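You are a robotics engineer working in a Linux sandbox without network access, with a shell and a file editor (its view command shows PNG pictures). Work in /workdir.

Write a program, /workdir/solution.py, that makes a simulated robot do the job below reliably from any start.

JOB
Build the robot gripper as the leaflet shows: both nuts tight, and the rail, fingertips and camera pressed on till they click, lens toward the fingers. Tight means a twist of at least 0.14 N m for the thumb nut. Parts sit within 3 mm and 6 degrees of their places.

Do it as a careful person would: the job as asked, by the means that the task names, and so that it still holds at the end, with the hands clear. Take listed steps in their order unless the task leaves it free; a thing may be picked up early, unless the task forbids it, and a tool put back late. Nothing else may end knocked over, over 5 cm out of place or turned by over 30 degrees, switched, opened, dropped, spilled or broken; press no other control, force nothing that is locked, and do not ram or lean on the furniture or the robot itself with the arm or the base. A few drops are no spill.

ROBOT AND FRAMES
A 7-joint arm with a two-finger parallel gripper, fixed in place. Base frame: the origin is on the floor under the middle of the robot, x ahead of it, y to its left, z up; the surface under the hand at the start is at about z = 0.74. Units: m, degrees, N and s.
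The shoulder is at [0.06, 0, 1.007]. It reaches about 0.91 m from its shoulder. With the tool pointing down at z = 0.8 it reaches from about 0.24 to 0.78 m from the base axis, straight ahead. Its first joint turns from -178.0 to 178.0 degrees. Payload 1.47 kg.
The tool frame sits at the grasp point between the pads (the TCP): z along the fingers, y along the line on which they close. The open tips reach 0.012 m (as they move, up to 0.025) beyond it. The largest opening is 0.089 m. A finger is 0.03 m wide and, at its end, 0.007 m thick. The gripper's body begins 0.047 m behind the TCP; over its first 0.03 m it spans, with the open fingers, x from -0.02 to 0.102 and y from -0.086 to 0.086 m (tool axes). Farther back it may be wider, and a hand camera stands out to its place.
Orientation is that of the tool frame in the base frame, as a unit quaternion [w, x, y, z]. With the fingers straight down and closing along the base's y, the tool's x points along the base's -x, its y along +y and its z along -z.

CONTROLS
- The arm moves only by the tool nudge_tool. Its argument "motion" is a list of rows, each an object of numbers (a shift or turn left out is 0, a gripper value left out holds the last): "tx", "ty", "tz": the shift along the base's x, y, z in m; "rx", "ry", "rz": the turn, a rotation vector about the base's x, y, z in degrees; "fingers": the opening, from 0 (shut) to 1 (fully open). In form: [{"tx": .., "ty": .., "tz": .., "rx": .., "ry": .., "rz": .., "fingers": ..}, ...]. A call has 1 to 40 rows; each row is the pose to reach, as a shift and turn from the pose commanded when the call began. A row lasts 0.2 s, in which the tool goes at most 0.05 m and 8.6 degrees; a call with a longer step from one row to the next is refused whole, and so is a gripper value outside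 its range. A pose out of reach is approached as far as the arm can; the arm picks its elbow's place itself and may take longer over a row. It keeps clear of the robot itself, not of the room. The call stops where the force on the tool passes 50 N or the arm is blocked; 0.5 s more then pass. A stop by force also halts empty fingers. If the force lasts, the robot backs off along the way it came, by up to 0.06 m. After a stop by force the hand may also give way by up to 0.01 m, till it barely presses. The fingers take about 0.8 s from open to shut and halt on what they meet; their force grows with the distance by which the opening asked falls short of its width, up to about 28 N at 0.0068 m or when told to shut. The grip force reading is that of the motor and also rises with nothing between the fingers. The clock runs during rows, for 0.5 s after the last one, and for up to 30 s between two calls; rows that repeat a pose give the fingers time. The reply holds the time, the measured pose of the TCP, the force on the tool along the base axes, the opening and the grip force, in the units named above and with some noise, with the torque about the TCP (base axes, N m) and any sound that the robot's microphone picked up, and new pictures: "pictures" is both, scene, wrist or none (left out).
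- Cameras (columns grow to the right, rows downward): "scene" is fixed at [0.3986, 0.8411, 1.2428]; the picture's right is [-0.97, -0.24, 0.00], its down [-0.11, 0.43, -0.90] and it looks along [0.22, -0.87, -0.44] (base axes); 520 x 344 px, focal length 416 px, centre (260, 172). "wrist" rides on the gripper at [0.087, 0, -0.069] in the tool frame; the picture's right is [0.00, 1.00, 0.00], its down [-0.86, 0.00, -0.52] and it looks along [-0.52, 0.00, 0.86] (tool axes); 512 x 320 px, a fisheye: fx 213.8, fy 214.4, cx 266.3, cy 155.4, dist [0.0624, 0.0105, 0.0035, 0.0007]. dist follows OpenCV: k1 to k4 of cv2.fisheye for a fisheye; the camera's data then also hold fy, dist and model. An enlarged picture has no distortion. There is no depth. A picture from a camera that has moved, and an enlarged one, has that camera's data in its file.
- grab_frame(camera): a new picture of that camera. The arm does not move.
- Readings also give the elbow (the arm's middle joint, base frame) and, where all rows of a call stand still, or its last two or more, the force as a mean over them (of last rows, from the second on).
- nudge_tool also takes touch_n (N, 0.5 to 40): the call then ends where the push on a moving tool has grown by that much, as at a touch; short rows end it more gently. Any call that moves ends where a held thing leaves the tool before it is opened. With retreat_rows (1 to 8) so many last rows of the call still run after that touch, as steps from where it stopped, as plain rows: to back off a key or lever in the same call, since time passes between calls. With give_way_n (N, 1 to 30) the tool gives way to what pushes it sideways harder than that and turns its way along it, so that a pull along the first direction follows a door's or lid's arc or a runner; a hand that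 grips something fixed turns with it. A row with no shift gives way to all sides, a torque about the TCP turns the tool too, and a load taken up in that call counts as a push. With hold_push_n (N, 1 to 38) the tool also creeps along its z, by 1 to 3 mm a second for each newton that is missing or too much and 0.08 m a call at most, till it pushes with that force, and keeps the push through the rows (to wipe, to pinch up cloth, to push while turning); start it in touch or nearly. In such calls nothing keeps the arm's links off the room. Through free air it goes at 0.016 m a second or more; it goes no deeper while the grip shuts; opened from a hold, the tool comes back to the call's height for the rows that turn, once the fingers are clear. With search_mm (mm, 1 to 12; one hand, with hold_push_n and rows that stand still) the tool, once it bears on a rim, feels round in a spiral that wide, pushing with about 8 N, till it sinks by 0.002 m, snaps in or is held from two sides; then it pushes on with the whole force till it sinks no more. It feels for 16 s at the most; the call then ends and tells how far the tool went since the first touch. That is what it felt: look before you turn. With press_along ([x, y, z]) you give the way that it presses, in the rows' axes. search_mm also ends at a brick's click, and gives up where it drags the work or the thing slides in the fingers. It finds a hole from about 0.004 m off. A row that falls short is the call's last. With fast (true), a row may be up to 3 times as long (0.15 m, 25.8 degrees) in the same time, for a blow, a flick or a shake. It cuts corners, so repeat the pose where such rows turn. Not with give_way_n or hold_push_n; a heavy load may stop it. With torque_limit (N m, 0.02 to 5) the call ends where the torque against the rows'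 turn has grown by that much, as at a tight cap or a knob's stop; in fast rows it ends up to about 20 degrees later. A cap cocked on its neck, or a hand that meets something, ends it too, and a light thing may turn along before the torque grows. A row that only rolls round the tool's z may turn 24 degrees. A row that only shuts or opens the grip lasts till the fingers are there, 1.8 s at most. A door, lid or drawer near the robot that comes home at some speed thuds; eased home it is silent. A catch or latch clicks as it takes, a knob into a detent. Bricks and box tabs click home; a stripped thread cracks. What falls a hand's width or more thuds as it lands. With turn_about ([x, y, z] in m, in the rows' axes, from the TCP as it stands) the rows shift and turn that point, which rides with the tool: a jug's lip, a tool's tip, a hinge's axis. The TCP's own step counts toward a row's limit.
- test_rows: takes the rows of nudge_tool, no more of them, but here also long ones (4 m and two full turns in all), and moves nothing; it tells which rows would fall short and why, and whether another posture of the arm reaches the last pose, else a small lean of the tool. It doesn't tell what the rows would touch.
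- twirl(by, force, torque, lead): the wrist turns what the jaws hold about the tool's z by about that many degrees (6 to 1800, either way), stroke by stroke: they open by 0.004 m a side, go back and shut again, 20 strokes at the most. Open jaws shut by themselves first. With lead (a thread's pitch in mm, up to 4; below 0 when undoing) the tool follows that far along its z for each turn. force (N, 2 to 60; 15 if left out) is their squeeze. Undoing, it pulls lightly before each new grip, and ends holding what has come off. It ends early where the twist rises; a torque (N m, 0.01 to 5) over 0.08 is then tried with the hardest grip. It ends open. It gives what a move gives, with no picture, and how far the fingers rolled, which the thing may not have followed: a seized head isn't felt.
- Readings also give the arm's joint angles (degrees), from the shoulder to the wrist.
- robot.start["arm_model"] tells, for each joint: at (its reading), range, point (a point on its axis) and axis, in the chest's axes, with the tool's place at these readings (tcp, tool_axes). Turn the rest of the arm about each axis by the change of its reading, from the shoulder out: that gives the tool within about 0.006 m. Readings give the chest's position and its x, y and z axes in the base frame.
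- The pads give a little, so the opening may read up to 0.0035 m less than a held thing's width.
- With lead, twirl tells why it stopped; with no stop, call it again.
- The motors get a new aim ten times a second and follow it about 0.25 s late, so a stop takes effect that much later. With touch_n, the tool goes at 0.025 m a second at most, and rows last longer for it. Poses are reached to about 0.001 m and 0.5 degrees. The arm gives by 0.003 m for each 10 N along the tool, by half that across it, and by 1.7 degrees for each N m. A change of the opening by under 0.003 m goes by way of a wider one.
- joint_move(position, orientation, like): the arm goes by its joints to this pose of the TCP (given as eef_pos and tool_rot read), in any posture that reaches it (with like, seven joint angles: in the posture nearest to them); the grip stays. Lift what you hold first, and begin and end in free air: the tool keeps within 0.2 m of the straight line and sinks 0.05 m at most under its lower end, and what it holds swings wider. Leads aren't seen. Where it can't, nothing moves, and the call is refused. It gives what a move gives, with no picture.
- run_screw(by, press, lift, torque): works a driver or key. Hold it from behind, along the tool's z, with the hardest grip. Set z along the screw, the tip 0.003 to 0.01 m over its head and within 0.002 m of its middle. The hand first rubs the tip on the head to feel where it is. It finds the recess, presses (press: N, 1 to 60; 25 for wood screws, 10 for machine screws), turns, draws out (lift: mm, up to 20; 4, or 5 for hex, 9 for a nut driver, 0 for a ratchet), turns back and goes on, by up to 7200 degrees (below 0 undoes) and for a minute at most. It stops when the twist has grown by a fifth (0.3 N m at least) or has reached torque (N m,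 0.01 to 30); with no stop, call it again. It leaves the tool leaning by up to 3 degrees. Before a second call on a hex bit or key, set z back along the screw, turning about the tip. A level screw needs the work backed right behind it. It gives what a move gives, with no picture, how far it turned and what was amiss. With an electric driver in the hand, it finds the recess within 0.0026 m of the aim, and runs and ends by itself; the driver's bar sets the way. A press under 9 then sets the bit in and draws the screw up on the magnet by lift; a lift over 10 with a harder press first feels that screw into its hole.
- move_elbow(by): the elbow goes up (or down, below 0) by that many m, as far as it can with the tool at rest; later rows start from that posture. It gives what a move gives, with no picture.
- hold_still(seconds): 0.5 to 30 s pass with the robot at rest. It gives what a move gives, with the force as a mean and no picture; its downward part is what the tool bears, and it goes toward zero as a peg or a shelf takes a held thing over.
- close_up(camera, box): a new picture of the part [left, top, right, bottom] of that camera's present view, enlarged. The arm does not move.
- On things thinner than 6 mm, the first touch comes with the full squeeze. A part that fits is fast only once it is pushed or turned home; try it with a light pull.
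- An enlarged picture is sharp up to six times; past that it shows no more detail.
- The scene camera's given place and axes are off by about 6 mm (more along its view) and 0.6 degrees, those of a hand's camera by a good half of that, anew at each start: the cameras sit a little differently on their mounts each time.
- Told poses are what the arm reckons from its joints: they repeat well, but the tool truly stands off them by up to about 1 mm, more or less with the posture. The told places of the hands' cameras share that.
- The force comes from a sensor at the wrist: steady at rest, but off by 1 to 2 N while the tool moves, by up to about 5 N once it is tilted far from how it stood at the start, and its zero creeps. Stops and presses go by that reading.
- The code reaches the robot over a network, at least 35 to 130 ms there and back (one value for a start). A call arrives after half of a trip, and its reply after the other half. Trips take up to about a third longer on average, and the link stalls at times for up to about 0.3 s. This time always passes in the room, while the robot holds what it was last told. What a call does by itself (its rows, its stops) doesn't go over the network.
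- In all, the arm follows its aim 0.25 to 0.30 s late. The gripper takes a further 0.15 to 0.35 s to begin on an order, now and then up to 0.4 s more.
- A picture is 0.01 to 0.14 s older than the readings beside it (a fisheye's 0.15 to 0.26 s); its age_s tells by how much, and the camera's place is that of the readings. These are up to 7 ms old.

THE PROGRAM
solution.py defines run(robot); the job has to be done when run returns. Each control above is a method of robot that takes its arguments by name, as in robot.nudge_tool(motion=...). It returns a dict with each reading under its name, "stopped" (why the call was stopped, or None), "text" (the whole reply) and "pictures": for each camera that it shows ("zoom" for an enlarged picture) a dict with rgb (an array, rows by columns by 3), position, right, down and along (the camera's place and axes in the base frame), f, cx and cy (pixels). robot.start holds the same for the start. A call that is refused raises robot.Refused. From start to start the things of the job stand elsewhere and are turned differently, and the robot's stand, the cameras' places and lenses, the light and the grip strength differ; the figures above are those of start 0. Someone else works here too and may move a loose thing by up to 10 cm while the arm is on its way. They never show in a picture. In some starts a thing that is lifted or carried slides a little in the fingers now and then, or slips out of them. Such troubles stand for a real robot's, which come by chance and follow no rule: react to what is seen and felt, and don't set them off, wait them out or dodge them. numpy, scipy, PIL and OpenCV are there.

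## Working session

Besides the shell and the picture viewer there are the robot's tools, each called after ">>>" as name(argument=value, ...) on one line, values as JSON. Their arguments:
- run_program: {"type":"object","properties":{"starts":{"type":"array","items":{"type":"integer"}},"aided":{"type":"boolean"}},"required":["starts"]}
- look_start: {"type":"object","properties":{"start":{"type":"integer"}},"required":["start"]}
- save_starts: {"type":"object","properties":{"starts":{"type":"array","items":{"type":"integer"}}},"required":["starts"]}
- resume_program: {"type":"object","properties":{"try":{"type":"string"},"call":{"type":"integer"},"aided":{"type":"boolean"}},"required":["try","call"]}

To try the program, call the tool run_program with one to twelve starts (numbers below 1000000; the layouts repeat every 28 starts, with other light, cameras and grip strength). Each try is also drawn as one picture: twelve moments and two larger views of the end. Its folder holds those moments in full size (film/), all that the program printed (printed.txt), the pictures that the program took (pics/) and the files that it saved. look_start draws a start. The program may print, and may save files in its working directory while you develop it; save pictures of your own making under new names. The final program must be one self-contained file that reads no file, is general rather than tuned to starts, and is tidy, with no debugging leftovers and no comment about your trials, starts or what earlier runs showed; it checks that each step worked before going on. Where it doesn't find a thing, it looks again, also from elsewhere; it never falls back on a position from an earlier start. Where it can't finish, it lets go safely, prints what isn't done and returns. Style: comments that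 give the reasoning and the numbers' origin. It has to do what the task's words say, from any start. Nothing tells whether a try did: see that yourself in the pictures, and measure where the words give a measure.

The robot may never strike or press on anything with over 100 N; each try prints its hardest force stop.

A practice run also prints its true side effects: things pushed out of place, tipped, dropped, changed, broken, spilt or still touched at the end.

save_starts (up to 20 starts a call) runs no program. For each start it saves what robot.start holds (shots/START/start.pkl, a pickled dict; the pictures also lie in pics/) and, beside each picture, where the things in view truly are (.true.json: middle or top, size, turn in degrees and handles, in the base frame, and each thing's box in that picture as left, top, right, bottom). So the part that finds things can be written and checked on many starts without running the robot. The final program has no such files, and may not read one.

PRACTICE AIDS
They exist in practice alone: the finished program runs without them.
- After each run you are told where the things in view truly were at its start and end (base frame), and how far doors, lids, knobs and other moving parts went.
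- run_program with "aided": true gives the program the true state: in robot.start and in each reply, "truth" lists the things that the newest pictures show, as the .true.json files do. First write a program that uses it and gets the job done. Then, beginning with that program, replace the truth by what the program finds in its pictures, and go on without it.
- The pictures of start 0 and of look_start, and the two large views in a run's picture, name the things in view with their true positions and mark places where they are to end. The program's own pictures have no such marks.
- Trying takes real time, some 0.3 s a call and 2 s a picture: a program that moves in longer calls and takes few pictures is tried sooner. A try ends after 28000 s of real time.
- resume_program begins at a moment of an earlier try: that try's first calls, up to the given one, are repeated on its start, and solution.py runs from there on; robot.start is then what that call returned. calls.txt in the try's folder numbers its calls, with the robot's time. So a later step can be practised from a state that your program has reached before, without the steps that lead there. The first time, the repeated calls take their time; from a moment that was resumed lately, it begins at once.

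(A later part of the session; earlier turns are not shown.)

```bash
cd /workdir && cat mk.sh dev/trace.py dev/sum.sh && ./mk.sh && python -c "import ast;ast.parse(open('solution.py').read())" && wc solution.py
```

```text
#!/bin/bash
# mk.sh [RESUME state path] [UNTIL] [extra dev file]: traced dev build.   ./mk.sh final : the plain program
cd /workdir
if [ "$1" = final ]; then cat src/*.py > solution.py
else (cat src/*.py; echo "RESUME='${1:+/workdir/$1}'; UNTIL=${2:-99}"; [ -n "$3" ] && cat dev/$3; cat dev/trace.py) > solution.py; fi
python -m py_compile solution.py && rm -rf __pycache__


# ======================= dev tracing (never in the final file) =======================
import pickle, os, json, time, traceback, copyreg, sys
_log = open('trace.txt', 'w', buffering=1)
def say(*a): print(*a, file=_log)
np.set_printoptions(precision=2, suppress=True, linewidth=200)
_calls = [0]; _pics = [0]
class Traced:
    def __init__(self, robot): self._r = robot; self.start = robot.start; self.Refused = robot.Refused; self._last = robot.start
    def __getattr__(self, name):
        f = getattr(self._r, name)
        def call(**kw):
            try: r = f(**kw)
            except Exception as e: say('REFUSED', name, e); raise
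            _calls[0] += 1
            if name in ('close_up', 'grab_frame', 'test_rows'):
                if r.get('heard'): say('  #%d picture heard %s' % (_calls[0], r['heard']))
                return r
            m = kw.get('motion'); o = {k: v for k, v in kw.items() if k != 'motion'}
            what = name if not m else '%dr d%s%s' % (len(m), np.round([m[-1].get(k, 0) * 1e3 for k in ('tx', 'ty', 'tz')], 1), ' f%.2f' % m[-1]['fingers'] if 'fingers' in m[-1] else '')
            extra = {k: v for k, v in r.items() if k not in ('t', 'eef_pos', 'tool_rot', 'ft_force', 'ft_torque', 'finger_gap', 'grip_force', 'joint angles', 'elbow', 'chest position', 'chest axes', 'text', 'pictures', 'stopped', 'truth', 'mean force', 'mean torque') and not k.startswith(('joints allow', 'stopped in'))}
            say('  #%d t%.0f %s %s -> went%s z%.1f F%s gap%.1f%s%s' % (_calls[0], r['t'], what, ' '.join('%s=%s' % kv for kv in o.items() if kv[0] != 'press_along'), np.round((np.array(r['eef_pos']) - self._last['eef_pos']) * 1e3, 1), r['eef_pos'][2] * 1e3,
                np.round(r['ft_force'], 1), r['finger_gap'] * 1e3, ' STOP ' + str(r['stopped']).split(';')[0].replace('stopped in ','').replace('the force on the tool changed by as much as was asked','touch') if r['stopped'] else '', ' ' + str(extra) if extra else ''))
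            if name in ('twirl', 'move_elbow'): say('     j', r['joint angles'], r['ft_torque'])
            self._last = r
            return r
        return call
_zoom = Arm.zoom
_current = [None]
def _flush():
    v = _current[0]
    if v is not None: cv2.imwrite('v%03d.jpg' % v.number, v.drawn, [cv2.IMWRITE_JPEG_QUALITY, 88])
def zoom(self, box):
    _flush()
    class R:
        def close_up(s, **kw):
            s.r = robot.close_up(**kw); return s.r
    robot, r = self.robot, R(); self.robot = r
    try: v = _zoom(self, box)
    finally: self.robot = robot
    pic = r.r['pictures']['zoom']; _pics[0] += 1; v.number = _pics[0]
    v.drawn = (255 * (pic['rgb'][:, :, ::-1] / 255.) ** .7).astype(np.uint8).copy()
    cv2.putText(v.drawn, '%d %s' % (v.number, _stage[0]), (4, 16), 0, .55, (0, 255, 255), 2)
    b = _builder[0]
    pickle.dump(dict(pic=pic, tcp=self.tool[:3, 3].copy(), mount=self.mount, gap=self.gap, stage=_stage[0], state=_state(b)), open('v%03d.pkl' % v.number, 'wb'))
    _current[0] = v
    return v
Arm.zoom = zoom
_stage = ['survey']; _builder = [None]; _quiet = [0]
def _logged(f, tag):
    def g(views, group, frame, doubt, *rest):
        _quiet[0] += 1
        try: r = f(views, group, frame, doubt, *rest)
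        finally: _quiet[0] -= 1
        if not _quiet[0] and len(views) == 1 and hasattr(views[0], 'drawn') and isinstance(group[0][0], Kind):
            v = views[0]; D = inverse(frame) @ r.motion @ frame
            say('  %s v%d %s: share %.2f n%d d%s r%s' % (tag, v.number, group[0][0].name if len(group) == 1 else 'build', r.share, r.borne, np.round(D[:3, 3] * 1e3, 1), np.round(np.degrees(rotvec(D[:3, :3])), 1)))
            pts = apply(r.motion, seen_edges(v, group, r.motion, rest[-1])[0])
            for u in v.project(pts): cv2.circle(v.drawn, tuple((u * 16).astype(int)), 12, ((255, 0, 255) if tag == 'fit' else (255, 255, 0)) if len(group) == 1 else (0, 255, 0), -1, cv2.LINE_AA, 4)
        return r
    return g
fit = _logged(fit, 'fit'); wide_fit = _logged(wide_fit, 'wide')
def _hush(owner, name):
    f = getattr(owner, name) if owner else globals()[name]
    def g(*a, **k):
        _quiet[0] += 1
        try: return f(*a, **k)
        finally: _quiet[0] -= 1
    setattr(owner, name, g) if owner else globals().__setitem__(name, g)
_hush(Scene, 'detect'); _hush(None, 'merit')
def _state(b):
    s = b.scene
    return dict(things=[dict(vars(t), kind=t.kind.name) for t in s.things], held=s.things.index(s.held) if s.held in s.things else None,
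                built={n: s.things.index(t) for n, t in b.built.items()}, table=vars(s.table), green=s.green, mount=b.arm.mount,
                lost=[dict(vars(t), kind=t.kind.name) for t in s.lost], sounds=list(b.arm.sounds), failed={k.name: v for k, v in s.failed.items()})
def _announce(name):
    f = getattr(Builder, name)
    def g(self, *a, **k):
        what = ' '.join(x.name if isinstance(x, Step) else x.kind.name if isinstance(x, Thing) else
                        '%s cost%.1f w%.0f lean%.0f tcp%s' % (x.thing.kind.name, x.cost, x.width * 1e3, lean_of(x.tool), inverse(x.hold)[:3, 3] * 1e3) if isinstance(x, Move) else '%s lean%.0f pull%s' % (x.thing.kind.name, lean_of(x.tool), x.pull * 1e3) if isinstance(x, Drag) else (x[0] if len(x) == 1 else 'all') if isinstance(x, list) else '' for x in a)
        if name == 'advance':
            say('== %s try %d (call %d) cpu %.0f' % (what, a[1], _calls[0], time.process_time())); pickle.dump(dict(_state(self), lens=self.arm.lens), open('state%d.pkl' % _calls[0], 'wb'))
        else: say(' ' + name, what)
        _stage[0] = name + ' ' + what[:24]
        return f(self, *a, **k)
    setattr(Builder, name, g)
for _n in ('advance', 'take', 'set_down', 'put_in', 'drag', 'make_way', 'put_aside', 'inspect', 'peck', 'finish'): _announce(_n)
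_init = Builder.__init__
def _binit(self, robot):
    _builder[0] = self
    if RESUME:
        d = pickle.load(open(RESUME, 'rb')); _calls[0] = int(RESUME.split('state')[-1][:-4])
        self.robot = robot; robot.start = dict(robot.start, pictures=dict(wrist=d['lens']))
        _T = Table.__init__; Table.__init__ = lambda t, p: vars(t).update(d['table'])
        _init(self, robot); s = self.scene
        kinds = {k.name: k for k in [*KIT, LEAFLET]}
        for t in d['things']:
            th = Thing(kinds[t['kind']], t['pose']); vars(th).update(t, kind=th.kind); s.things.append(th)
        self.built = {n: s.things[k] for n, k in d['built'].items()}
        s.green, s.calibrated, self.arm.mount = d['green'], True, d['mount']
        s.survey = lambda: None; s.held = None if d['held'] is None else s.things[d['held']]
        for t in d.get('lost', []):
            th = Thing(kinds[t['kind']], t['pose']); vars(th).update(t, kind=th.kind); s.lost.append(th)
        self.arm.sounds = d.get('sounds', ['snap'] * sum(t.kind in CLICKING for t in self.built.values()))
        s.failed.update({kinds[k]: v for k, v in d.get('failed', {}).items()})
    else: _init(self, robot)
Builder.__init__ = _binit
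_print = print
def print(*a, **k):
    _print(*a, **k)
    if 'file' not in k:
        say('!!', *a, '(call %d)' % _calls[0]); b = _builder[0]
        if sys.exc_info()[0] and not issubclass(sys.exc_info()[0], Trouble): say(traceback.format_exc())
        if b: pickle.dump(dict(_state(b), lens=b.arm.lens), open('state%d.pkl' % _calls[0], 'wb'))
_run = run
def run(robot):
    try: _run(Traced(robot))
    except BaseException: say(traceback.format_exc()); raise
    finally: _flush()
_detect = Scene.detect
def _d(self, scans, any_way):
    before = list(self.things); _detect(self, scans, any_way)
    say('  detect(%d scans): new %s; missing %s' % (len(scans), ['%s r%.2f z%.0f up%s' % (t.kind.name, math.dist(t.middle[:2], SHOULDER[:2]), t.middle[2] * 1e3, np.round(t.pose[2, :3], 1)) for t in self.things if t not in before] if before[2:] else '..', [k.name for k in self.missing()]))
Scene.detect = _d
if UNTIL < 99: Builder.steps_left = lambda self: [step for step in STEPS[:UNTIL] if step.name not in self.built]
#!/bin/bash
# sum.sh RUN : one block per start with the troubles
for d in /workdir/runs/$1*; do f=$d/trace.txt
echo "## $(basename $d) $(grep -o ' t[0-9]* ' $f | tail -1) calls $(grep -c '^  #' $f) searches $(grep -c search_mm $f) pops $(grep -c "pop" $f) $(grep -o 'cpu [0-9]*' $f | tail -1) last: $(grep '^==' $f | tail -1 | cut -c4-40)"
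grep -E '^!!|Error|REFUSED' $f | sed -E 's/ \(call [0-9]+\)//' | uniq -c | sed -E 's/^ +1 //; s/^ +//; s/!! //' | cut -c1-150 | head -${N:-8}; done
  2491  16299 128490 solution.py
```

```bash
cd /workdir && cat src/e_arm.py src/c_view.py
```

```text
# ---------------------------------------------------------------------------
# The arm: reach, paths, and the calls that move it
# ---------------------------------------------------------------------------

SHOULDER = np.array([0.06, 0.0, 1.007])
DOWN = np.diag([1.0, -1.0, -1.0])
# From the arm model: the wrist's bend lies 0.247 m behind the TCP and 0.076 m
# aside, the forearm is 0.351 m long, and with the upper arm it spans 0.649 m.
HAND_LENGTH, WRIST_OFFSET, FOREARM, ARM_SPAN = 0.247, 0.076, 0.351, 0.649


def wrist_of(tools):
    """Where the wrist's bend stands for these tool poses, with its offset turned to the shoulder."""
    axis = tools[..., :3, 2]
    back = tools[..., :3, 3] - HAND_LENGTH * axis
    home = SHOULDER - back
    return back + WRIST_OFFSET * unit(home - (home * axis).sum(-1, keepdims=True) * axis)


def spare_reach(tools):
    """By how much the arm could stretch further; below zero the pose is out of reach."""
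    return ARM_SPAN - np.linalg.norm(wrist_of(tools) - SHOULDER, axis=-1)


def polar(tools):
    """Tool poses as bearing, radius, height, lean outward, lean sideways and roll.

    The bearing is about the first joint's angle and the roll about the last one's, negated,
    so a straight line in these numbers keeps both joints within their range.
    """
    x, y, z = np.moveaxis(tools[..., :3, 3] - SHOULDER * (1, 1, 0), -1, 0)
    bearing = np.arctan2(y, x)
    local = Rotation.from_rotvec(-bearing[..., None] * UP).as_matrix() @ tools[..., :3, :3]
    axis = local[..., 2]
    lean = unit(axis[..., :2]) * np.arccos(np.clip(-axis[..., 2:], -1, 1))
    level = Rotation.from_rotvec(np.stack([-lean[..., 1], lean[..., 0], 0 * x], -1)).as_matrix() @ local
    roll = np.arctan2(level[..., 1, 0], level[..., 0, 0])
    return np.stack([np.degrees(bearing), np.hypot(x, y), z,
                     *np.moveaxis(np.degrees(lean), -1, 0), np.degrees(roll)], -1)


def from_polar(numbers):
    bearing, radius, height, outward, sideways, roll = numbers
    lean = Rotation.from_rotvec([sideways, -outward, 0], degrees=True).as_matrix()
    spin = turn('z', bearing)
    return pose(spin @ lean @ turn('z', roll) @ DOWN, spin @ (radius, 0, height) + SHOULDER * (1, 1, 0))


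def between(A, B, share):
    step = np.r_[B[:3, 3] - A[:3, 3], rotvec(B[:3, :3] @ A[:3, :3].T)]
    return twisted(A, step * share, A[:3, 3])


def paced(path, pace):
    """Poses along a path, one for each row, with a soft start and stop; pace 1 is 0.047 m or 8 degrees a row."""
    lengths = [max(np.linalg.norm(B[:3, 3] - A[:3, 3]) / 0.047, angle_between(A, B) / 8.0, 1e-6)
               for A, B in zip(path, path[1:])]
    marks = np.r_[0, np.cumsum(lengths)]
    for count in itertools.count(1):
        k = np.arange(count)
        steps = np.minimum(pace, np.minimum(0.35 * (k + 1), 0.1 + 0.35 * k[::-1]))
        if steps.sum() >= marks[-1]:
            break
    places = np.interp(np.cumsum(steps) / steps.sum() * marks[-1], marks, np.arange(len(path)))
    legs = np.minimum(places.astype(int), len(path) - 2)
    return [between(path[k], path[k + 1], at - k) for k, at in zip(legs, places)]


def fisheye_pixels(picture, local):
    """Pixels of the hand camera's full picture for points in its own frame."""
    aside = np.linalg.norm(local[..., :2], axis=-1, keepdims=True) + 1e-9
    angle = np.arctan2(aside, local[..., 2:])
    bent = angle * (1 + sum(k * angle ** (2 * n + 2) for n, k in enumerate(picture['dist'])))
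    return local[..., :2] / aside * bent * (picture['f'], picture['fy']) + (picture['cx'], picture['cy'])


class Trouble(Exception):
    """Something did not go as planned; the text says what."""


class Surprise(Trouble):
    """A part has slipped, or is not where it was thought to be."""


class Arm:
    """The robot's controls, in terms of tool poses."""

    def __init__(self, robot):
        self.robot, self.lens = robot, robot.start['pictures']['wrist']
        self.mount, self.sounds = NOMINAL_MOUNT, []
        self.note(robot.start)

    def note(self, reply, aim=None):
        w, x, y, z = reply['tool_rot']
        self.reply, self.gap = reply, reply['finger_gap']
        self.tool = pose(Rotation.from_quat([x, y, z, w]).as_matrix(), reply['eef_pos'])
        self.hear(reply)
        # Rows count from the commanded place, which the joints' steps miss by up to 0.7 mm. It isn't told,
        # so it is reckoned along, and taken from the reading after anything but a plain move.
        self.aim = self.tool[:3, 3].copy()
        if aim is not None and not reply['stopped'] and math.dist(aim, self.aim) < 1.5 * MM:
            self.aim += 0.75 * (aim - self.aim)
        return reply

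    def hear(self, reply):
        """A catch snaps as it takes, and pops as it lets go."""
        self.sounds += re.findall('snap|pop', str(reply.get('heard')))

    def call(self, control, aim=None, **arguments):
        try:
            return self.note(getattr(self.robot, control)(**arguments), aim)
        except self.robot.Refused as refusal:
            raise Trouble(f'{control} was refused ({refusal})') from refusal

    def aimed(self):
        return pose(self.tool[:3, :3], self.aim)

    def numbers(self):
        """The present pose in polar numbers, with the roll unwrapped to suit the last joint."""
        numbers = polar(self.tool)
        numbers[5] -= 360 * round((numbers[5] + self.reply['joint angles'][6]) / 360)
        return numbers

    def nudge(self, poses, gap=None, **options):
        rows = []
        for T in poses:
            values = np.r_[T[:3, 3] - self.aim, np.degrees(rotvec(T[:3, :3] @ self.tool[:3, :3].T))]
            rows.append(dict(zip(('tx', 'ty', 'tz', 'rx', 'ry', 'rz'), map(float, values))))
            if gap is not None:
                rows[-1]['fingers'] = float(np.clip(gap / FULL_GAP, 0, 1))
        return self.call('nudge_tool', poses[-1][:3, 3], motion=rows, **options)

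    def follow(self, path, gap=None, pace=1.0, **options):
        """Go along a path from the present pose. True if nothing stopped the arm."""
        poses = paced([self.aimed(), *path], pace)
        return not any(self.nudge(poses[k:k + 40], gap, **options)['stopped'] for k in range(0, len(poses), 40))

    def creep(self, path, touch, step=3.0):
        """Go along a path in rows of step (mm) till the push grows by touch (N). True if it did.

        A stop takes 0.25 s and the arm gives 0.3 mm a newton, so the push overshoots by 4 N for each mm of step.
        """
        return not self.follow(path, pace=step / 47, touch_n=touch)

    def grip(self, gap):
        self.nudge([self.aimed()], gap)

    def feel(self, push, reach):
        """Bear down and feel round in a spiral of this reach (mm) for the way in, then push on (N)."""
        self.nudge([self.aimed()] * 3, hold_push_n=push, press_along=[0, 0, -1], search_mm=reach)

    def raise_elbow(self):
        """Clearances are reckoned with the elbow up, from where it drifts as the third joint shows."""
        if abs(self.reply['joint angles'][2]) > 25:
            self.call('move_elbow', by=0.2)

    def look(self, points, least=86):
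        """An enlarged picture that holds these points. 86 px is the box that is enlarged six times."""
        pixels = fisheye_pixels(self.lens, apply(inverse(self.tool @ self.mount), points))
        height, width = self.lens['rgb'].shape[:2]
        low, high = np.clip([pixels.min(0), pixels.max(0)], 0, (width, height))
        half = min(max(least, *(high - low)), height) / 2
        x, y = np.clip((low + high) / 2, half, (width - half, height - half))
        return self.zoom([x - half, y - half, x + half, y + half])

    def zoom(self, box):
        reply = self.robot.close_up(camera='wrist', box=[int(round(v)) for v in box])
        self.hear(reply)
        view = View(reply['pictures']['zoom'], self.tool[:3, 3], self.mount)
        self.tool = view.tool
        return view


# ---------------------------------------------------------------------------
# Pictures, and fitting a solid's edges to them
# ---------------------------------------------------------------------------

# The hand camera in the tool frame as the data sheet gives it: right, down, along, place.
NOMINAL_MOUNT = pose(np.array([[0, 1, 0], [-0.8559, 0, -0.5172], [-0.5172, 0, 0.8559]]).T, (0.0868, 0, -0.0688))


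class View:
    """An enlarged (distortion-free) picture of the hand camera, taken with the TCP at a given place."""

    def __init__(self, picture, tcp, mount):
        # A picture's axes are given to more places than the tool's own reading.
        axes = Rotation.from_matrix(np.c_[picture['right'], picture['down'], picture['along']]).as_matrix()
        self.tool = pose(axes @ NOMINAL_MOUNT[:3, :3].T, tcp)
        self.f, self.middle = picture['f'], np.array([picture['cx'], picture['cy']]) - 0.5
        self.size = np.array(picture['rgb'].shape[1::-1])
        # On a logarithmic scale an edge is as strong in shadow as in full light.
        self.log = np.log(picture['rgb'].astype(np.float32) + 12)
        self.blurred = {}
        self.place(mount)

    def place(self, mount):
        self.camera = self.tool @ mount
        self.eye = self.camera[:3, 3]

    def project(self, points):
        local = (points - self.eye) @ self.camera[:3, :3]
        depth = np.maximum(local[..., 2:], 0.01)
        return local[..., :2] / depth * self.f + self.middle

    def sight(self, pixels):
        rays = (np.asarray(pixels, float) - self.middle) / self.f
        return np.concatenate([rays, np.ones_like(rays[..., :1])], -1) @ self.camera[:3, :3].T

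    def onto(self, pixels, height):
        way = self.sight(pixels)
        return self.eye + way * (height - self.eye[2]) / np.minimum(way[..., 2:], -0.05)

    def within(self, pixels, margin=3):
        return ((pixels > margin) & (pixels < self.size - 1 - margin)).all(-1)

    def smooth(self, sigma):
        if sigma not in self.blurred:
            self.blurred[sigma] = cv2.GaussianBlur(self.log, (0, 0), sigma)
        return self.blurred[sigma]


def lookup(image, pixels):
    flat = pixels.reshape(-1, pixels.shape[-2], 2).astype(np.float32)
    values = cv2.remap(image, flat, None, cv2.INTER_LINEAR, borderMode=cv2.BORDER_REPLICATE)
    return values.reshape(pixels.shape[:-1] + image.shape[2:])


def contrast(step):
    """The size of a step in log colour. A change of hue counts more: shadows and gloss have little."""
    grey = step.mean(-1, keepdims=True)
    return np.sqrt(grey[..., 0] ** 2 + 2.0 * ((step - grey) ** 2).sum(-1))


def seen_edges(view, group, motion, others):
    """The edge points of a moved group that the view should show, with their directions and worth.

    The points are given as they stood before the motion. An outline is worth more than an edge
    between two faces of one colour, which the light may hide.
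    """
    placed = [(solid, motion @ T) for solid, T in group]
    rows = []
    for (solid, T), (_, before) in zip(placed, group):
        front, outline = solid.facing(apply(inverse(T), view.eye))
        front &= view.within(view.project(apply(T, solid.points)))
        rows.append(np.c_[apply(before, solid.points[front]), solid.tangents[front] @ before[:3, :3].T,
                          np.where(outline[front], 1.0, 0.4)])
    rows = np.vstack(rows)
    for solid, T in [*placed, *others]:
        back = inverse(T)
        rows = rows[~solid.hides(apply(back @ motion, rows[:, :3]), apply(back, view.eye))]
    return rows[:, :3], rows[:, 3:6], rows[:, 6]


def match_edges(view, points, tangents, reach):
    """Look across each projected edge point, up to reach (m) either way, for the picture's edge.

    Returns how far off it lies (m), along which direction in space, and a weight for its clearness.
    """
    pixels = view.project(points)
    along = view.project(points + MM * tangents) - pixels
    scale = view.f / np.linalg.norm(points - view.eye, axis=1)
    side_on = np.linalg.norm(along, axis=1) / (scale * MM)
    along = unit(along)
    normal = along[:, ::-1] * (1, -1)
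    span = max(2.5, reach * np.median(scale))
    stride = max(0.5, span / 16)
    offsets = np.arange(-math.ceil(span / stride) - 2, math.ceil(span / stride) + 3) * stride
    image = view.smooth(1.0 if stride < 1.5 else 2.0)
    line = pixels[:, None] + offsets[:, None] * normal[:, None]
    profile = sum(lookup(image, line + k * along[:, None]) for k in (-2, 0, 2)) / 3
    slope = contrast(profile[:, 2:] - profile[:, :-2]) / (2 * min(stride, 1.5))
    left, mid, right = slope[:, :-2], slope[:, 1:-1], slope[:, 2:]
    offsets = offsets[2:-2]
    peak = (mid >= left) & (mid > right)
    merit = peak * mid / (mid + 0.03) * np.exp(-(offsets / span) ** 2)
    rows, best = np.arange(len(points)), merit.argmax(1)
    a, b, c = left[rows, best], mid[rows, best], right[rows, best]
    offset = offsets[best] + stride * np.clip((a - c) / np.minimum(2 * (a - 2 * b + c), -1e-9), -0.5, 0.5)
    # Picture grain alone makes slopes of about 0.006 a pixel.
    weight = peak[rows, best] * np.clip((b - 0.006) / 0.02, 0, 1) * np.clip(side_on * 3 - 0.5, 0, 1)
    across = np.c_[normal, -(normal * (pixels - view.middle)).sum(1) / view.f] @ view.camera[:3, :3].T
    depth = (points - view.eye) @ view.camera[:3, 2]
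    return offset * depth / view.f / np.linalg.norm(across, axis=1), unit(across), weight


class Fit(collections.namedtuple('Fit', 'motion borne expected')):
    """A motion, and how many edge points the pictures bear out after it, of how many that they should show."""

    @property
    def share(self):
        return self.borne / max(self.expected, 1)

    @property
    def evidence(self):
        return self.borne - 0.5 * self.expected


UNITS = np.repeat([MM, math.radians(1)], 3)
FINE = (2, 1.2, 0.8, 0.5, 0.5)


def fit(views, group, frame, doubt, reaches, others=()):
    """Move a rigid group of (solid, pose) pairs till its edges lie on those of the pictures.

    doubt says how far the group may be off, along (mm) and about (degrees) the axes of frame.
    reaches (mm) say how far each round looks for the edges. The others may hide some of them.
    """
    about, axes = frame[:3, 3], np.kron(np.eye(2), frame[:3, :3])
    prior = axes @ np.diag((np.array(doubt) * UNITS) ** -2.0) @ axes.T
    motion, total, since = np.eye(4), np.zeros(6), math.inf
    size = max(np.linalg.norm(apply(T, solid.centre) - about) + solid.radius for solid, T in group)
    for reach in np.array(reaches) * MM:
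        if since > 2 * MM:
            seen, since = [seen_edges(view, group, motion, others) for view in views], 0
        normal, slope, borne, expected = prior.copy(), -prior @ total, 0, 0
        for view, (points, tangents, worth) in zip(views, seen):
            if len(points) < 4:
                continue
            points = apply(motion, points)
            off, across, weight = match_edges(view, points, tangents @ motion[:3, :3].T, reach)
            pixel = np.linalg.norm(points - view.eye, axis=1) / view.f
            borne += worth @ ((np.abs(off) < np.maximum(0.4 * MM, pixel)) * np.minimum(1, 2 * weight))
            expected += worth.sum()
            # An edge is found to about 0.1 mm, but neighbours err alike, so a picture counts as 60 points.
            weight = weight / (1 + (off / np.maximum(0.4 * reach, pixel)) ** 2) ** 2
            weight *= min(1, 60 / len(points)) / np.maximum(0.1 * MM, 0.4 * pixel) ** 2
            rows = np.c_[across, np.cross(points - about, across)]
            normal += rows.T @ (rows * weight[:, None])
            slope += rows.T @ (weight * off)
        step = np.linalg.solve(normal, slope)
        motion, total, about = twisted(motion, step, about), total + step, about + step[:3]
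        since += np.linalg.norm(step[:3]) + size * np.linalg.norm(step[3:])
    return Fit(motion, borne, expected)


def wide_fit(views, group, frame, doubt, others=()):
    """A fit that may have far to go. Edges that run side by side can trap it, so a poor one starts anew from around."""
    reaches = (max(3, 1.2 * max(doubt[:3])), 3, *FINE)
    best = fit(views, group, frame, doubt, reaches, others)
    for step in np.vstack([np.diag(doubt), -np.diag(doubt)]):
        if best.share < 0.88 and np.abs(step).max() >= 2:
            start = frame @ twisted(np.eye(4), 1.5 * step * UNITS, np.zeros(3)) @ inverse(frame)
            result = fit(views, [(solid, start @ T) for solid, T in group], start @ frame, doubt, reaches, others)
            if result.share > best.share + 0.04 and result.borne > best.borne:
                best = result._replace(motion=result.motion @ start)
    return best
```

>>> run_program(starts=[32,33,39,48,51,52,29,35])

```text
start 32: the program ran to its end; ended at 513 s after 267 calls; force stops 0; side effects: none; picture: runs/017_start32/film.png
truly, at the start (base frame, m): mounting foot middle [0.672, 0.034, 0.755], turned -92.0 degrees; palm housing middle [0.595, 0.399, 0.758], turned -23.0 degrees; servo motor middle [0.851, 0.379, 0.767], turned 141.0 degrees; servo crank middle [0.486, 0.278, 0.75], turned -153.0 degrees; finger slider middle [0.565, 0.057, 0.754], turned -33.0 degrees; drive link middle [0.538, -0.071, 0.744], turned 157.0 degrees; gripper finger middle [0.687, -0.245, 0.75], turned -5.0 degrees; finger slider middle [0.627, -0.331, 0.754], turned 72.0 degrees; drive link middle [0.52, 0.127, 0.744], turned -26.0 degrees; gripper finger middle [0.453, -0.185, 0.75], turned -154.0 degrees; camera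 post middle [0.812, -0.199, 0.791], turned -91.0 degrees; thumb nut middle [0.583, 0.214, 0.747], turned 27.0 degrees; thumb nut middle [0.805, 0.051, 0.747], turned -8.0 degrees; slide rail middle [0.718, 0.201, 0.748], turned 162.0 degrees; rubber fingertip middle [0.504, -0.316, 0.756], turned -170.0 degrees; rubber fingertip middle [0.621, -0.259, 0.756], turned 122.0 degrees
truly, at the end (base frame, m): mounting foot middle [0.672, 0.034, 0.755], turned -92.0 degrees; palm housing middle [0.687, 0.034, 0.774], turned -92.0 degrees; servo motor middle [0.851, 0.379, 0.767], turned 141.0 degrees; servo crank middle [0.486, 0.278, 0.75], turned -153.0 degrees; finger slider middle [0.565, 0.057, 0.754], turned -33.0 degrees; drive link middle [0.538, -0.071, 0.744], turned 157.0 degrees; gripper finger middle [0.687, -0.245, 0.75], turned -5.0 degrees; finger slider middle [0.627, -0.331, 0.754], turned 72.0 degrees; drive link middle [0.52, 0.127, 0.744], turned -26.0 degrees; gripper finger middle [0.453, -0.185, 0.75], turned -154.0 degrees; camera post middle [0.812, -0.199, 0.791], turned -91.0 degrees; thumb nut middle [0.556, -0.016, 0.747], turned 41.0 degrees; thumb nut middle [0.462, 0.0, 0.747], turned -15.0 degrees; slide rail middle [0.718, 0.201, 0.748], turned 162.0 degrees; rubber fingertip middle [0.504, -0.316, 0.756], turned -170.0 degrees; rubber fingertip middle [0.621, -0.259, 0.756], turned 122.0 degrees
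At the first nut: the nut does not come tight.
At the first nut: the nut is held off the axis that it is to turn about.
At the first nut: the nut is held off the axis that it is to turn about.
At the first nut: the nut is held off the axis that it is to turn about.
At the first nut: the nut is held off the axis that it is to turn about.
At the first nut: the nut is held off the axis that it is to turn about.
At the first nut: the nut is held off the axis that it is to turn about.
At the first nut: the nut is held off the axis that it is to turn about.
At the first nut: the nut is held off the axis that it is to turn about.
At the first nut: the nut is held off the axis that it is to turn about.
At the first nut: the nut is held off the axis that it is to turn about.
At the first nut: the nut is held off the axis that it is to turn about.
At the first nut: the nut is held off the axis that it is to turn about.
At the first nut: the nut is held off the axis that it is to turn about.
At the first nut: the nut is held off the axis that it is to turn about.
Not done: first nut, second nut, servo, rail, crank, first slider, second slider, first link, second link, first finger, second finger, first fingertip, second fingertip, post, camera, the last look.

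start 33: the program ran to its end; ended at 907 s after 295 calls; force stops 0; side effects: none; picture: runs/017_start33/film.png
truly, at the start (base frame, m): mounting foot middle [0.397, 0.084, 0.755], turned -47.0 degrees; palm housing middle [0.47, 0.294, 0.758], turned -161.0 degrees; servo motor middle [0.672, 0.375, 0.767], turned -62.0 degrees; servo crank middle [0.582, 0.44, 0.75], turned 11.0 degrees; finger slider middle [0.57, 0.128, 0.754], turned -73.0 degrees; drive link middle [0.373, -0.104, 0.744], turned 82.0 degrees; gripper finger middle [0.695, -0.005, 0.75], turned -112.0 degrees; finger slider middle [0.563, -0.388, 0.754], turned -15.0 degrees; drive link middle [0.55, -0.083, 0.744], turned -126.0 degrees; gripper finger middle [0.462, -0.338, 0.75], turned -121.0 degrees; camera post middle [0.691, -0.264, 0.791], turned -104.0 degrees; thumb nut middle [0.589, -0.009, 0.747], turned 95.0 degrees; thumb nut middle [0.569, -0.164, 0.747], turned -11.0 degrees; slide rail middle [0.714, 0.156, 0.748], turned -90.0 degrees; rubber fingertip middle [0.681, -0.346, 0.756], turned 111.0 degrees; rubber fingertip middle [0.521, -0.163, 0.756], turned -65.0 degrees
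truly, at the end (base frame, m): mounting foot middle [0.398, 0.084, 0.755], turned -47.0 degrees; palm housing middle [0.408, 0.095, 0.774], turned -47.0 degrees; servo motor middle [0.397, 0.084, 0.789], turned -47.0 degrees; servo crank middle [0.397, 0.084, 0.813], turned -47.0 degrees; finger slider middle [0.356, 0.128, 0.816], turned 134.0 degrees; drive link middle [0.373, 0.092, 0.816], turned 119.0 degrees; gripper finger middle [0.354, 0.131, 0.854], turned 134.0 degrees; finger slider middle [0.439, 0.04, 0.816], turned -47.0 degrees; drive link middle [0.422, 0.076, 0.816], turned 121.0 degrees; gripper finger middle [0.442, 0.037, 0.854], turned -47.0 degrees; camera post middle [0.435, 0.12, 0.809], turned -47.0 degrees; thumb nut middle [0.355, 0.129, 0.769], turned 98.0 degrees; slide rail middle [0.397, 0.084, 0.8], turned 133.0 degrees; rubber fingertip middle [0.36, 0.125, 0.894], turned 133.0 degrees; rubber fingertip middle [0.436, 0.044, 0.894], turned -47.0 degrees; wrist camera middle [0.44, 0.124, 0.859], turned -47.0 degrees
At the first nut: the nut is held off the axis that it is to turn about.
The gripper is built.

start 39: the program ran to its end; ended at 1130 s after 363 calls; force stops 0; side effects: none; picture: runs/017_start39/film.png
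truly, at the start (base frame, m): mounting foot middle [0.533, 0.0, 0.755], turned -20.0 degrees; palm housing middle [0.489, 0.385, 0.758], turned -35.0 degrees; servo motor middle [0.537, 0.149, 0.767], turned 61.0 degrees; servo crank middle [0.636, 0.433, 0.75], turned 90.0 degrees; finger slider middle [0.695, 0.055, 0.754], turned -117.0 degrees; drive link middle [0.834, -0.317, 0.744], turned 130.0 degrees; gripper finger middle [0.591, -0.142, 0.75], turned -40.0 degrees; finger slider middle [0.645, -0.263, 0.754], turned 167.0 degrees; drive link middle [0.693, -0.061, 0.744], turned 27.0 degrees; gripper finger middle [0.62, -0.385, 0.75], turned 136.0 degrees; camera post middle [0.751, -0.292, 0.791], turned -91.0 degrees; thumb nut middle [0.834, 0.273, 0.747], turned -133.0 degrees; thumb nut middle [0.563, 0.267, 0.747], turned 104.0 degrees; slide rail middle [0.691, 0.198, 0.748], turned -90.0 degrees; rubber fingertip middle [0.448, -0.173, 0.756], turned -85.0 degrees; rubber fingertip middle [0.678, -0.175, 0.756], turned -138.0 degrees
truly, at the end (base frame, m): mounting foot middle [0.532, -0.001, 0.755], turned -20.0 degrees; palm housing middle [0.537, 0.014, 0.774], turned -20.0 degrees; servo motor middle [0.532, -0.001, 0.789], turned -20.0 degrees; servo crank middle [0.532, -0.001, 0.813], turned 162.0 degrees; finger slider middle [0.59, -0.021, 0.816], turned -20.0 degrees; drive link middle [0.508, -0.006, 0.816], turned 148.0 degrees; gripper finger middle [0.593, -0.022, 0.854], turned -20.0 degrees; finger slider middle [0.476, 0.02, 0.816], turned 160.0 degrees; drive link middle [0.557, 0.004, 0.816], turned -31.0 degrees; gripper finger middle [0.473, 0.021, 0.854], turned 160.0 degrees; camera post middle [0.55, 0.049,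 0.809], turned -20.0 degrees; thumb nut middle [0.473, 0.021, 0.769], turned -159.0 degrees; thumb nut middle [0.59, -0.022, 0.769], turned 49.0 degrees; slide rail middle [0.532, 0.0, 0.8], turned 160.0 degrees; rubber fingertip middle [0.481, 0.018, 0.894], turned -21.0 degrees; rubber fingertip middle [0.585, -0.019, 0.894], turned 159.0 degrees
At the second link: the link lies otherwise than it seemed.
At the post: there is no free way for the hand.
At the post: there is no free way for the hand.
At the post: the post does not sit in the fingers as it should.
While setting a part down: the post does not sit in the fingers as it should.
At the post: the post does not sit in the fingers as it should.
While setting a part down: the post does not sit in the fingers as it should.
The gripper is built.

start 48: the program ran to its end; ended at 984 s after 327 calls; force stops 0; side effects: none; picture: runs/017_start48/film.png
truly, at the start (base frame, m): mounting foot middle [0.526, -0.001, 0.755], turned 85.0 degrees; palm housing middle [0.689, 0.208, 0.758], turned 124.0 degrees; servo motor middle [0.533, 0.266, 0.767], turned -154.0 degrees; servo crank middle [0.53, 0.147, 0.75], turned 161.0 degrees; finger slider middle [0.782, 0.051, 0.754], turned 114.0 degrees; drive link middle [0.671, 0.056, 0.744], turned -27.0 degrees; gripper finger middle [0.614, -0.336, 0.75], turned 5.0 degrees; finger slider middle [0.491, -0.304, 0.754], turned -19.0 degrees; drive link middle [0.857, -0.101, 0.744], turned -153.0 degrees; gripper finger middle [0.697, -0.055, 0.75], turned -2.0 degrees; camera post middle [0.832, -0.33, 0.791], turned -78.0 degrees; thumb nut middle [0.721, 0.429, 0.747], turned 44.0 degrees; thumb nut middle [0.662, 0.328, 0.747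], turned 67.0 degrees; slide rail middle [0.854, 0.19, 0.748], turned -96.0 degrees; rubber fingertip middle [0.642, -0.206, 0.756], turned 102.0 degrees; rubber fingertip middle [0.463, -0.128, 0.756], turned -175.0 degrees
truly, at the end (base frame, m): mounting foot middle [0.526, -0.001, 0.755], turned 85.0 degrees; palm housing middle [0.542, -0.002, 0.774], turned -95.0 degrees; servo motor middle [0.527, -0.001, 0.789], turned 84.0 degrees; servo crank middle [0.527, -0.001, 0.813], turned 84.0 degrees; finger slider middle [0.533, 0.059, 0.816], turned 84.0 degrees; drive link middle [0.537, -0.025, 0.816], turned 71.0 degrees; gripper finger middle [0.533, 0.062, 0.854], turned 84.0 degrees; finger slider middle [0.52, -0.062, 0.816], turned -97.0 degrees; drive link middle [0.516, 0.022, 0.816], turned -108.0 degrees; gripper finger middle [0.519, -0.065, 0.854], turned -97.0 degrees; camera post middle [0.579, -0.006, 0.809], turned -95.0 degrees; thumb nut middle [0.532, 0.061, 0.769], turned 161.0 degrees; thumb nut middle [0.52, -0.063, 0.769], turned 6.0 degrees; slide rail middle [0.527, -0.001, 0.8], turned -96.0 degrees; rubber fingertip middle [0.52, -0.056, 0.894], turned 81.0 degrees; rubber fingertip middle [0.533, 0.053, 0.894], turned -95.0 degrees
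At the rail: the rail lies otherwise than it seemed.
At the second slider: the fingers did not close on the slider.
At the second slider: the slider is not where it was.
The gripper is built.

start 51: the program ran to its end; ended at 886 s after 299 calls; force stops 0; side effects: none; picture: runs/017_start51/film.png
truly, at the start (base frame, m): mounting foot middle [0.575, 0.055, 0.755], turned -90.0 degrees; palm housing middle [0.498, 0.258, 0.758], turned 60.0 degrees; servo motor middle [0.745, 0.461, 0.767], turned -42.0 degrees; servo crank middle [0.601, 0.323, 0.75], turned -3.0 degrees; finger slider middle [0.704, -0.019, 0.754], turned -41.0 degrees; drive link middle [0.732, 0.103, 0.744], turned 107.0 degrees; gripper finger middle [0.381, -0.17, 0.75], turned -29.0 degrees; finger slider middle [0.55, -0.09, 0.754], turned 180.0 degrees; drive link middle [0.485, -0.147, 0.744], turned 73.0 degrees; gripper finger middle [0.81, -0.255, 0.75], turned 146.0 degrees; camera post middle [0.728, -0.241, 0.791], turned -93.0 degrees; thumb nut middle [0.711, 0.348, 0.747], turned -134.0 degrees; thumb nut middle [0.446, 0.119, 0.747], turned -113.0 degrees; slide rail middle [0.693, 0.2, 0.748], turned 8.0 degrees; rubber fingertip middle [0.461, -0.011, 0.756], turned 144.0 degrees; rubber fingertip middle [0.474, -0.27, 0.756], turned 7.0 degrees
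truly, at the end (base frame, m): mounting foot middle [0.575, 0.055, 0.755], turned -90.0 degrees; palm housing middle [0.59, 0.055, 0.774], turned -91.0 degrees; servo motor middle [0.575, 0.055, 0.789], turned -91.0 degrees; servo crank middle [0.576, 0.055, 0.813], turned -91.0 degrees; finger slider middle [0.575, -0.006, 0.816], turned -90.0 degrees; drive link middle [0.589, 0.033, 0.816], turned -103.0 degrees; gripper finger middle [0.575, -0.01, 0.854], turned -90.0 degrees; finger slider middle [0.576, 0.116, 0.816], turned 90.0 degrees; drive link middle [0.563, 0.078, 0.816], turned -103.0 degrees; gripper finger middle [0.576, 0.119, 0.854], turned 90.0 degrees; camera post middle [0.627, 0.054, 0.809], turned -91.0 degrees; thumb nut middle [0.575, 0.117, 0.769], turned -167.0 degrees; thumb nut middle [0.575, -0.007, 0.769], turned -145.0 degrees; slide rail middle [0.575, 0.055, 0.8], turned 90.0 degrees; rubber fingertip middle [0.576, 0.11, 0.894], turned 91.0 degrees; rubber fingertip middle [0.575, -0.001, 0.894], turned 87.0 degrees
The gripper is built.

start 52: the program ran to its end; ended at 610 s after 294 calls; force stops 0; side effects: none; picture: runs/017_start52/film.png
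truly, at the start (base frame, m): mounting foot middle [0.575, 0.305, 0.755], turned -90.0 degrees; palm housing middle [0.504, 0.589, 0.758], turned 50.0 degrees; servo motor middle [0.629, 0.608, 0.767], turned 142.0 degrees; servo crank middle [0.624, 0.451, 0.75], turned 135.0 degrees; finger slider middle [0.714, 0.342, 0.754], turned -123.0 degrees; drive link middle [0.599, -0.124, 0.744], turned -122.0 degrees; gripper finger middle [0.486, 0.043, 0.75], turned -64.0 degrees; finger slider middle [0.437, 0.255, 0.754], turned -98.0 degrees; drive link middle [0.52, 0.117, 0.744], turned -44.0 degrees; gripper finger middle [0.748, 0.091, 0.75], turned -154.0 degrees; camera post middle [0.733, 0.022, 0.791], turned -66.0 degrees; thumb nut middle [0.544, 0.455, 0.747], turned 109.0 degrees; thumb nut middle [0.425, 0.395, 0.747], turned 118.0 degrees; slide rail middle [0.739, 0.519, 0.748], turned 98.0 degrees; rubber fingertip middle [0.725, 0.218, 0.756], turned 103.0 degrees; rubber fingertip middle [0.571, -0.016, 0.756], turned -80.0 degrees
truly, at the end (base frame, m): mounting foot middle [0.575, 0.305, 0.755], turned -90.0 degrees; palm housing middle [0.59, 0.305, 0.774], turned -90.0 degrees; servo motor middle [0.629, 0.608, 0.767], turned 142.0 degrees; servo crank middle [0.624, 0.451, 0.75], turned 135.0 degrees; finger slider middle [0.714, 0.342, 0.754], turned -123.0 degrees; drive link middle [0.599, -0.124, 0.744], turned -122.0 degrees; gripper finger middle [0.486, 0.043, 0.75], turned -64.0 degrees; finger slider middle [0.437, 0.255, 0.754], turned -98.0 degrees; drive link middle [0.52, 0.117, 0.744], turned -44.0 degrees; gripper finger middle [0.748, 0.091, 0.75], turned -154.0 degrees; camera post middle [0.733, 0.022, 0.791],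 turned -66.0 degrees; thumb nut middle [0.492, 0.401, 0.747], turned 112.0 degrees; thumb nut middle [0.403, 0.362, 0.747], turned 120.0 degrees; slide rail middle [0.739, 0.519, 0.748], turned 98.0 degrees; rubber fingertip middle [0.725, 0.218, 0.756], turned 103.0 degrees; rubber fingertip middle [0.571, -0.016, 0.756], turned -80.0 degrees
At the housing: the housing left the fingers.
At the housing: the work is not where it was.
At the first nut: the nut is not where it was.
At the first nut: the nut is held off the axis that it is to turn about.
At the first nut: the nut is held off the axis that it is to turn about.
At the first nut: the nut is held off the axis that it is to turn about.
At the first nut: the nut is held off the axis that it is to turn about.
At the first nut: the nut is held off the axis that it is to turn about.
At the first nut: the nut is held off the axis that it is to turn about.
At the first nut: as the nut is held, the hand has no room at its seat.
At the first nut: as the nut is held, the hand has no room at its seat.
At the first nut: the nut is held off the axis that it is to turn about.
At the first nut: the nut is held off the axis that it is to turn about.
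At the first nut: the nut is held off the axis that it is to turn about.
At the first nut: the nut is held off the axis that it is to turn about.
At the first nut: the nut is held off the axis that it is to turn about.
At the first nut: the nut is held off the axis that it is to turn about.
At the first nut: the nut is held off the axis that it is to turn about.
Not done: first nut, second nut, servo, rail, crank, first slider, second slider, first link, second link, first finger, second finger, first fingertip, second fingertip, post, camera, the last look.

start 29: the program ran to its end; ended at 910 s after 297 calls; force stops 0; side effects: none; picture: runs/017_start29/film.png
truly, at the start (base frame, m): mounting foot middle [0.438, 0.243, 0.755], turned -174.0 degrees; palm housing middle [0.498, 0.46, 0.758], turned 9.0 degrees; servo motor middle [0.671, 0.255, 0.767], turned 150.0 degrees; servo crank middle [0.641, 0.369, 0.75], turned 143.0 degrees; finger slider middle [0.583, 0.29, 0.754], turned -148.0 degrees; drive link middle [0.519, 0.091, 0.744], turned -48.0 degrees; gripper finger middle [0.638, 0.11, 0.75], turned -146.0 degrees; finger slider middle [0.541, -0.096, 0.754], turned -59.0 degrees; drive link middle [0.738, 0.229, 0.744], turned 14.0 degrees; gripper finger middle [0.607, -0.003, 0.75], turned 62.0 degrees; camera post middle [0.742, -0.06, 0.791], turned -90.0 degrees; thumb nut middle [0.587, 0.559, 0.747], turned 172.0 degrees; thumb nut middle [0.568, 0.194, 0.747], turned -135.0 degrees; slide rail middle [0.736, 0.389, 0.748], turned -97.0 degrees; rubber fingertip middle [0.369, 0.0, 0.756], turned -137.0 degrees; rubber fingertip middle [0.857, -0.06, 0.756], turned -70.0 degrees
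truly, at the end (base frame, m): mounting foot middle [0.437, 0.243, 0.755], turned -175.0 degrees; palm housing middle [0.436, 0.258, 0.774], turned 5.0 degrees; servo motor middle [0.438, 0.243, 0.789], turned -175.0 degrees; servo crank middle [0.438, 0.243, 0.813], turned -174.0 degrees; finger slider middle [0.378, 0.239, 0.816], turned -175.0 degrees; drive link middle [0.46, 0.258, 0.816], turned -8.0 degrees; gripper finger middle [0.502, 0.248, 0.854], turned 5.0 degrees; finger slider middle [0.499, 0.248, 0.816], turned 5.0 degrees; drive link middle [0.417, 0.229, 0.816], turned -9.0 degrees; gripper finger middle [0.374, 0.239, 0.854], turned -175.0 degrees; camera post middle [0.432, 0.295, 0.809], turned 5.0 degrees; thumb nut middle [0.376, 0.237, 0.769], turned 151.0 degrees; thumb nut middle [0.499, 0.248, 0.769], turned -148.0 degrees; slide rail middle [0.437, 0.243, 0.8], turned -175.0 degrees; rubber fingertip middle [0.493, 0.247, 0.894], turned -176.0 degrees; rubber fingertip middle [0.382, 0.239, 0.894], turned 5.0 degrees
At the first slider: the slider left the fingers.
At the camera: the camera left the fingers.
At the camera: the camera lies otherwise than it seemed.
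The gripper is built.

start 35: the program ran to its end; ended at 1099 s after 306 calls; force stops 0; side effects: none; picture: runs/017_start35/film.png
truly, at the start (base frame, m): mounting foot middle [0.584, -0.05, 0.755], turned -84.0 degrees; palm housing middle [0.539, 0.146, 0.758], turned 1.0 degrees; servo motor middle [0.739, 0.257, 0.767], turned 142.0 degrees; servo crank middle [0.621, 0.299, 0.75], turned 108.0 degrees; finger slider middle [0.582, -0.197, 0.754], turned -171.0 degrees; drive link middle [0.39, -0.347, 0.744], turned 52.0 degrees; gripper finger middle [0.571, -0.393, 0.75], turned -72.0 degrees; finger slider middle [0.56, -0.318, 0.754], turned 60.0 degrees; drive link middle [0.815, -0.395, 0.744], turned -170.0 degrees; gripper finger middle [0.421, -0.212, 0.75], turned -46.0 degrees; camera post middle [0.721, -0.296, 0.791], turned -95.0 degrees; thumb nut middle [0.561, 0.068, 0.747], turned -1.0 degrees; thumb nut middle [0.448, 0.319, 0.747], turned -78.0 degrees; slide rail middle [0.717, 0.094, 0.748], turned -101.0 degrees; rubber fingertip middle [0.381, -0.287, 0.756], turned 1.0 degrees; rubber fingertip middle [0.462, -0.439, 0.756], turned -133.0 degrees
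truly, at the end (base frame, m): mounting foot middle [0.584, -0.05, 0.755], turned -84.0 degrees; palm housing middle [0.599, -0.049, 0.774], turned -84.0 degrees; servo motor middle [0.584, -0.05, 0.789], turned 96.0 degrees; servo crank middle [0.584, -0.05, 0.813], turned 99.0 degrees; finger slider middle [0.579, 0.01, 0.816], turned 94.0 degrees; drive link middle [0.6, -0.07, 0.816], turned 83.0 degrees; gripper finger middle [0.59, -0.113, 0.854], turned -85.0 degrees; finger slider middle [0.59, -0.11, 0.816], turned -85.0 degrees; drive link middle [0.57, -0.03, 0.816], turned -98.0 degrees; gripper finger middle [0.579, 0.014, 0.854], turned 94.0 degrees; camera post middle [0.636, -0.045, 0.809], turned -84.0 degrees; thumb nut middle [0.578, 0.012, 0.769], turned -24.0 degrees; slide rail middle [0.584, -0.05, 0.8], turned 95.0 degrees; rubber fingertip middle [0.579, 0.005, 0.894], turned 94.0 degrees; rubber fingertip middle [0.589, -0.104, 0.894], turned -84.0 degrees; wrist camera middle [0.642, -0.044, 0.859], turned -84.0 degrees
At the rail: the rail lies otherwise than it seemed.
At the second link: the link left the fingers.
At the first finger: the finger left the fingers.
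The gripper is built.
```

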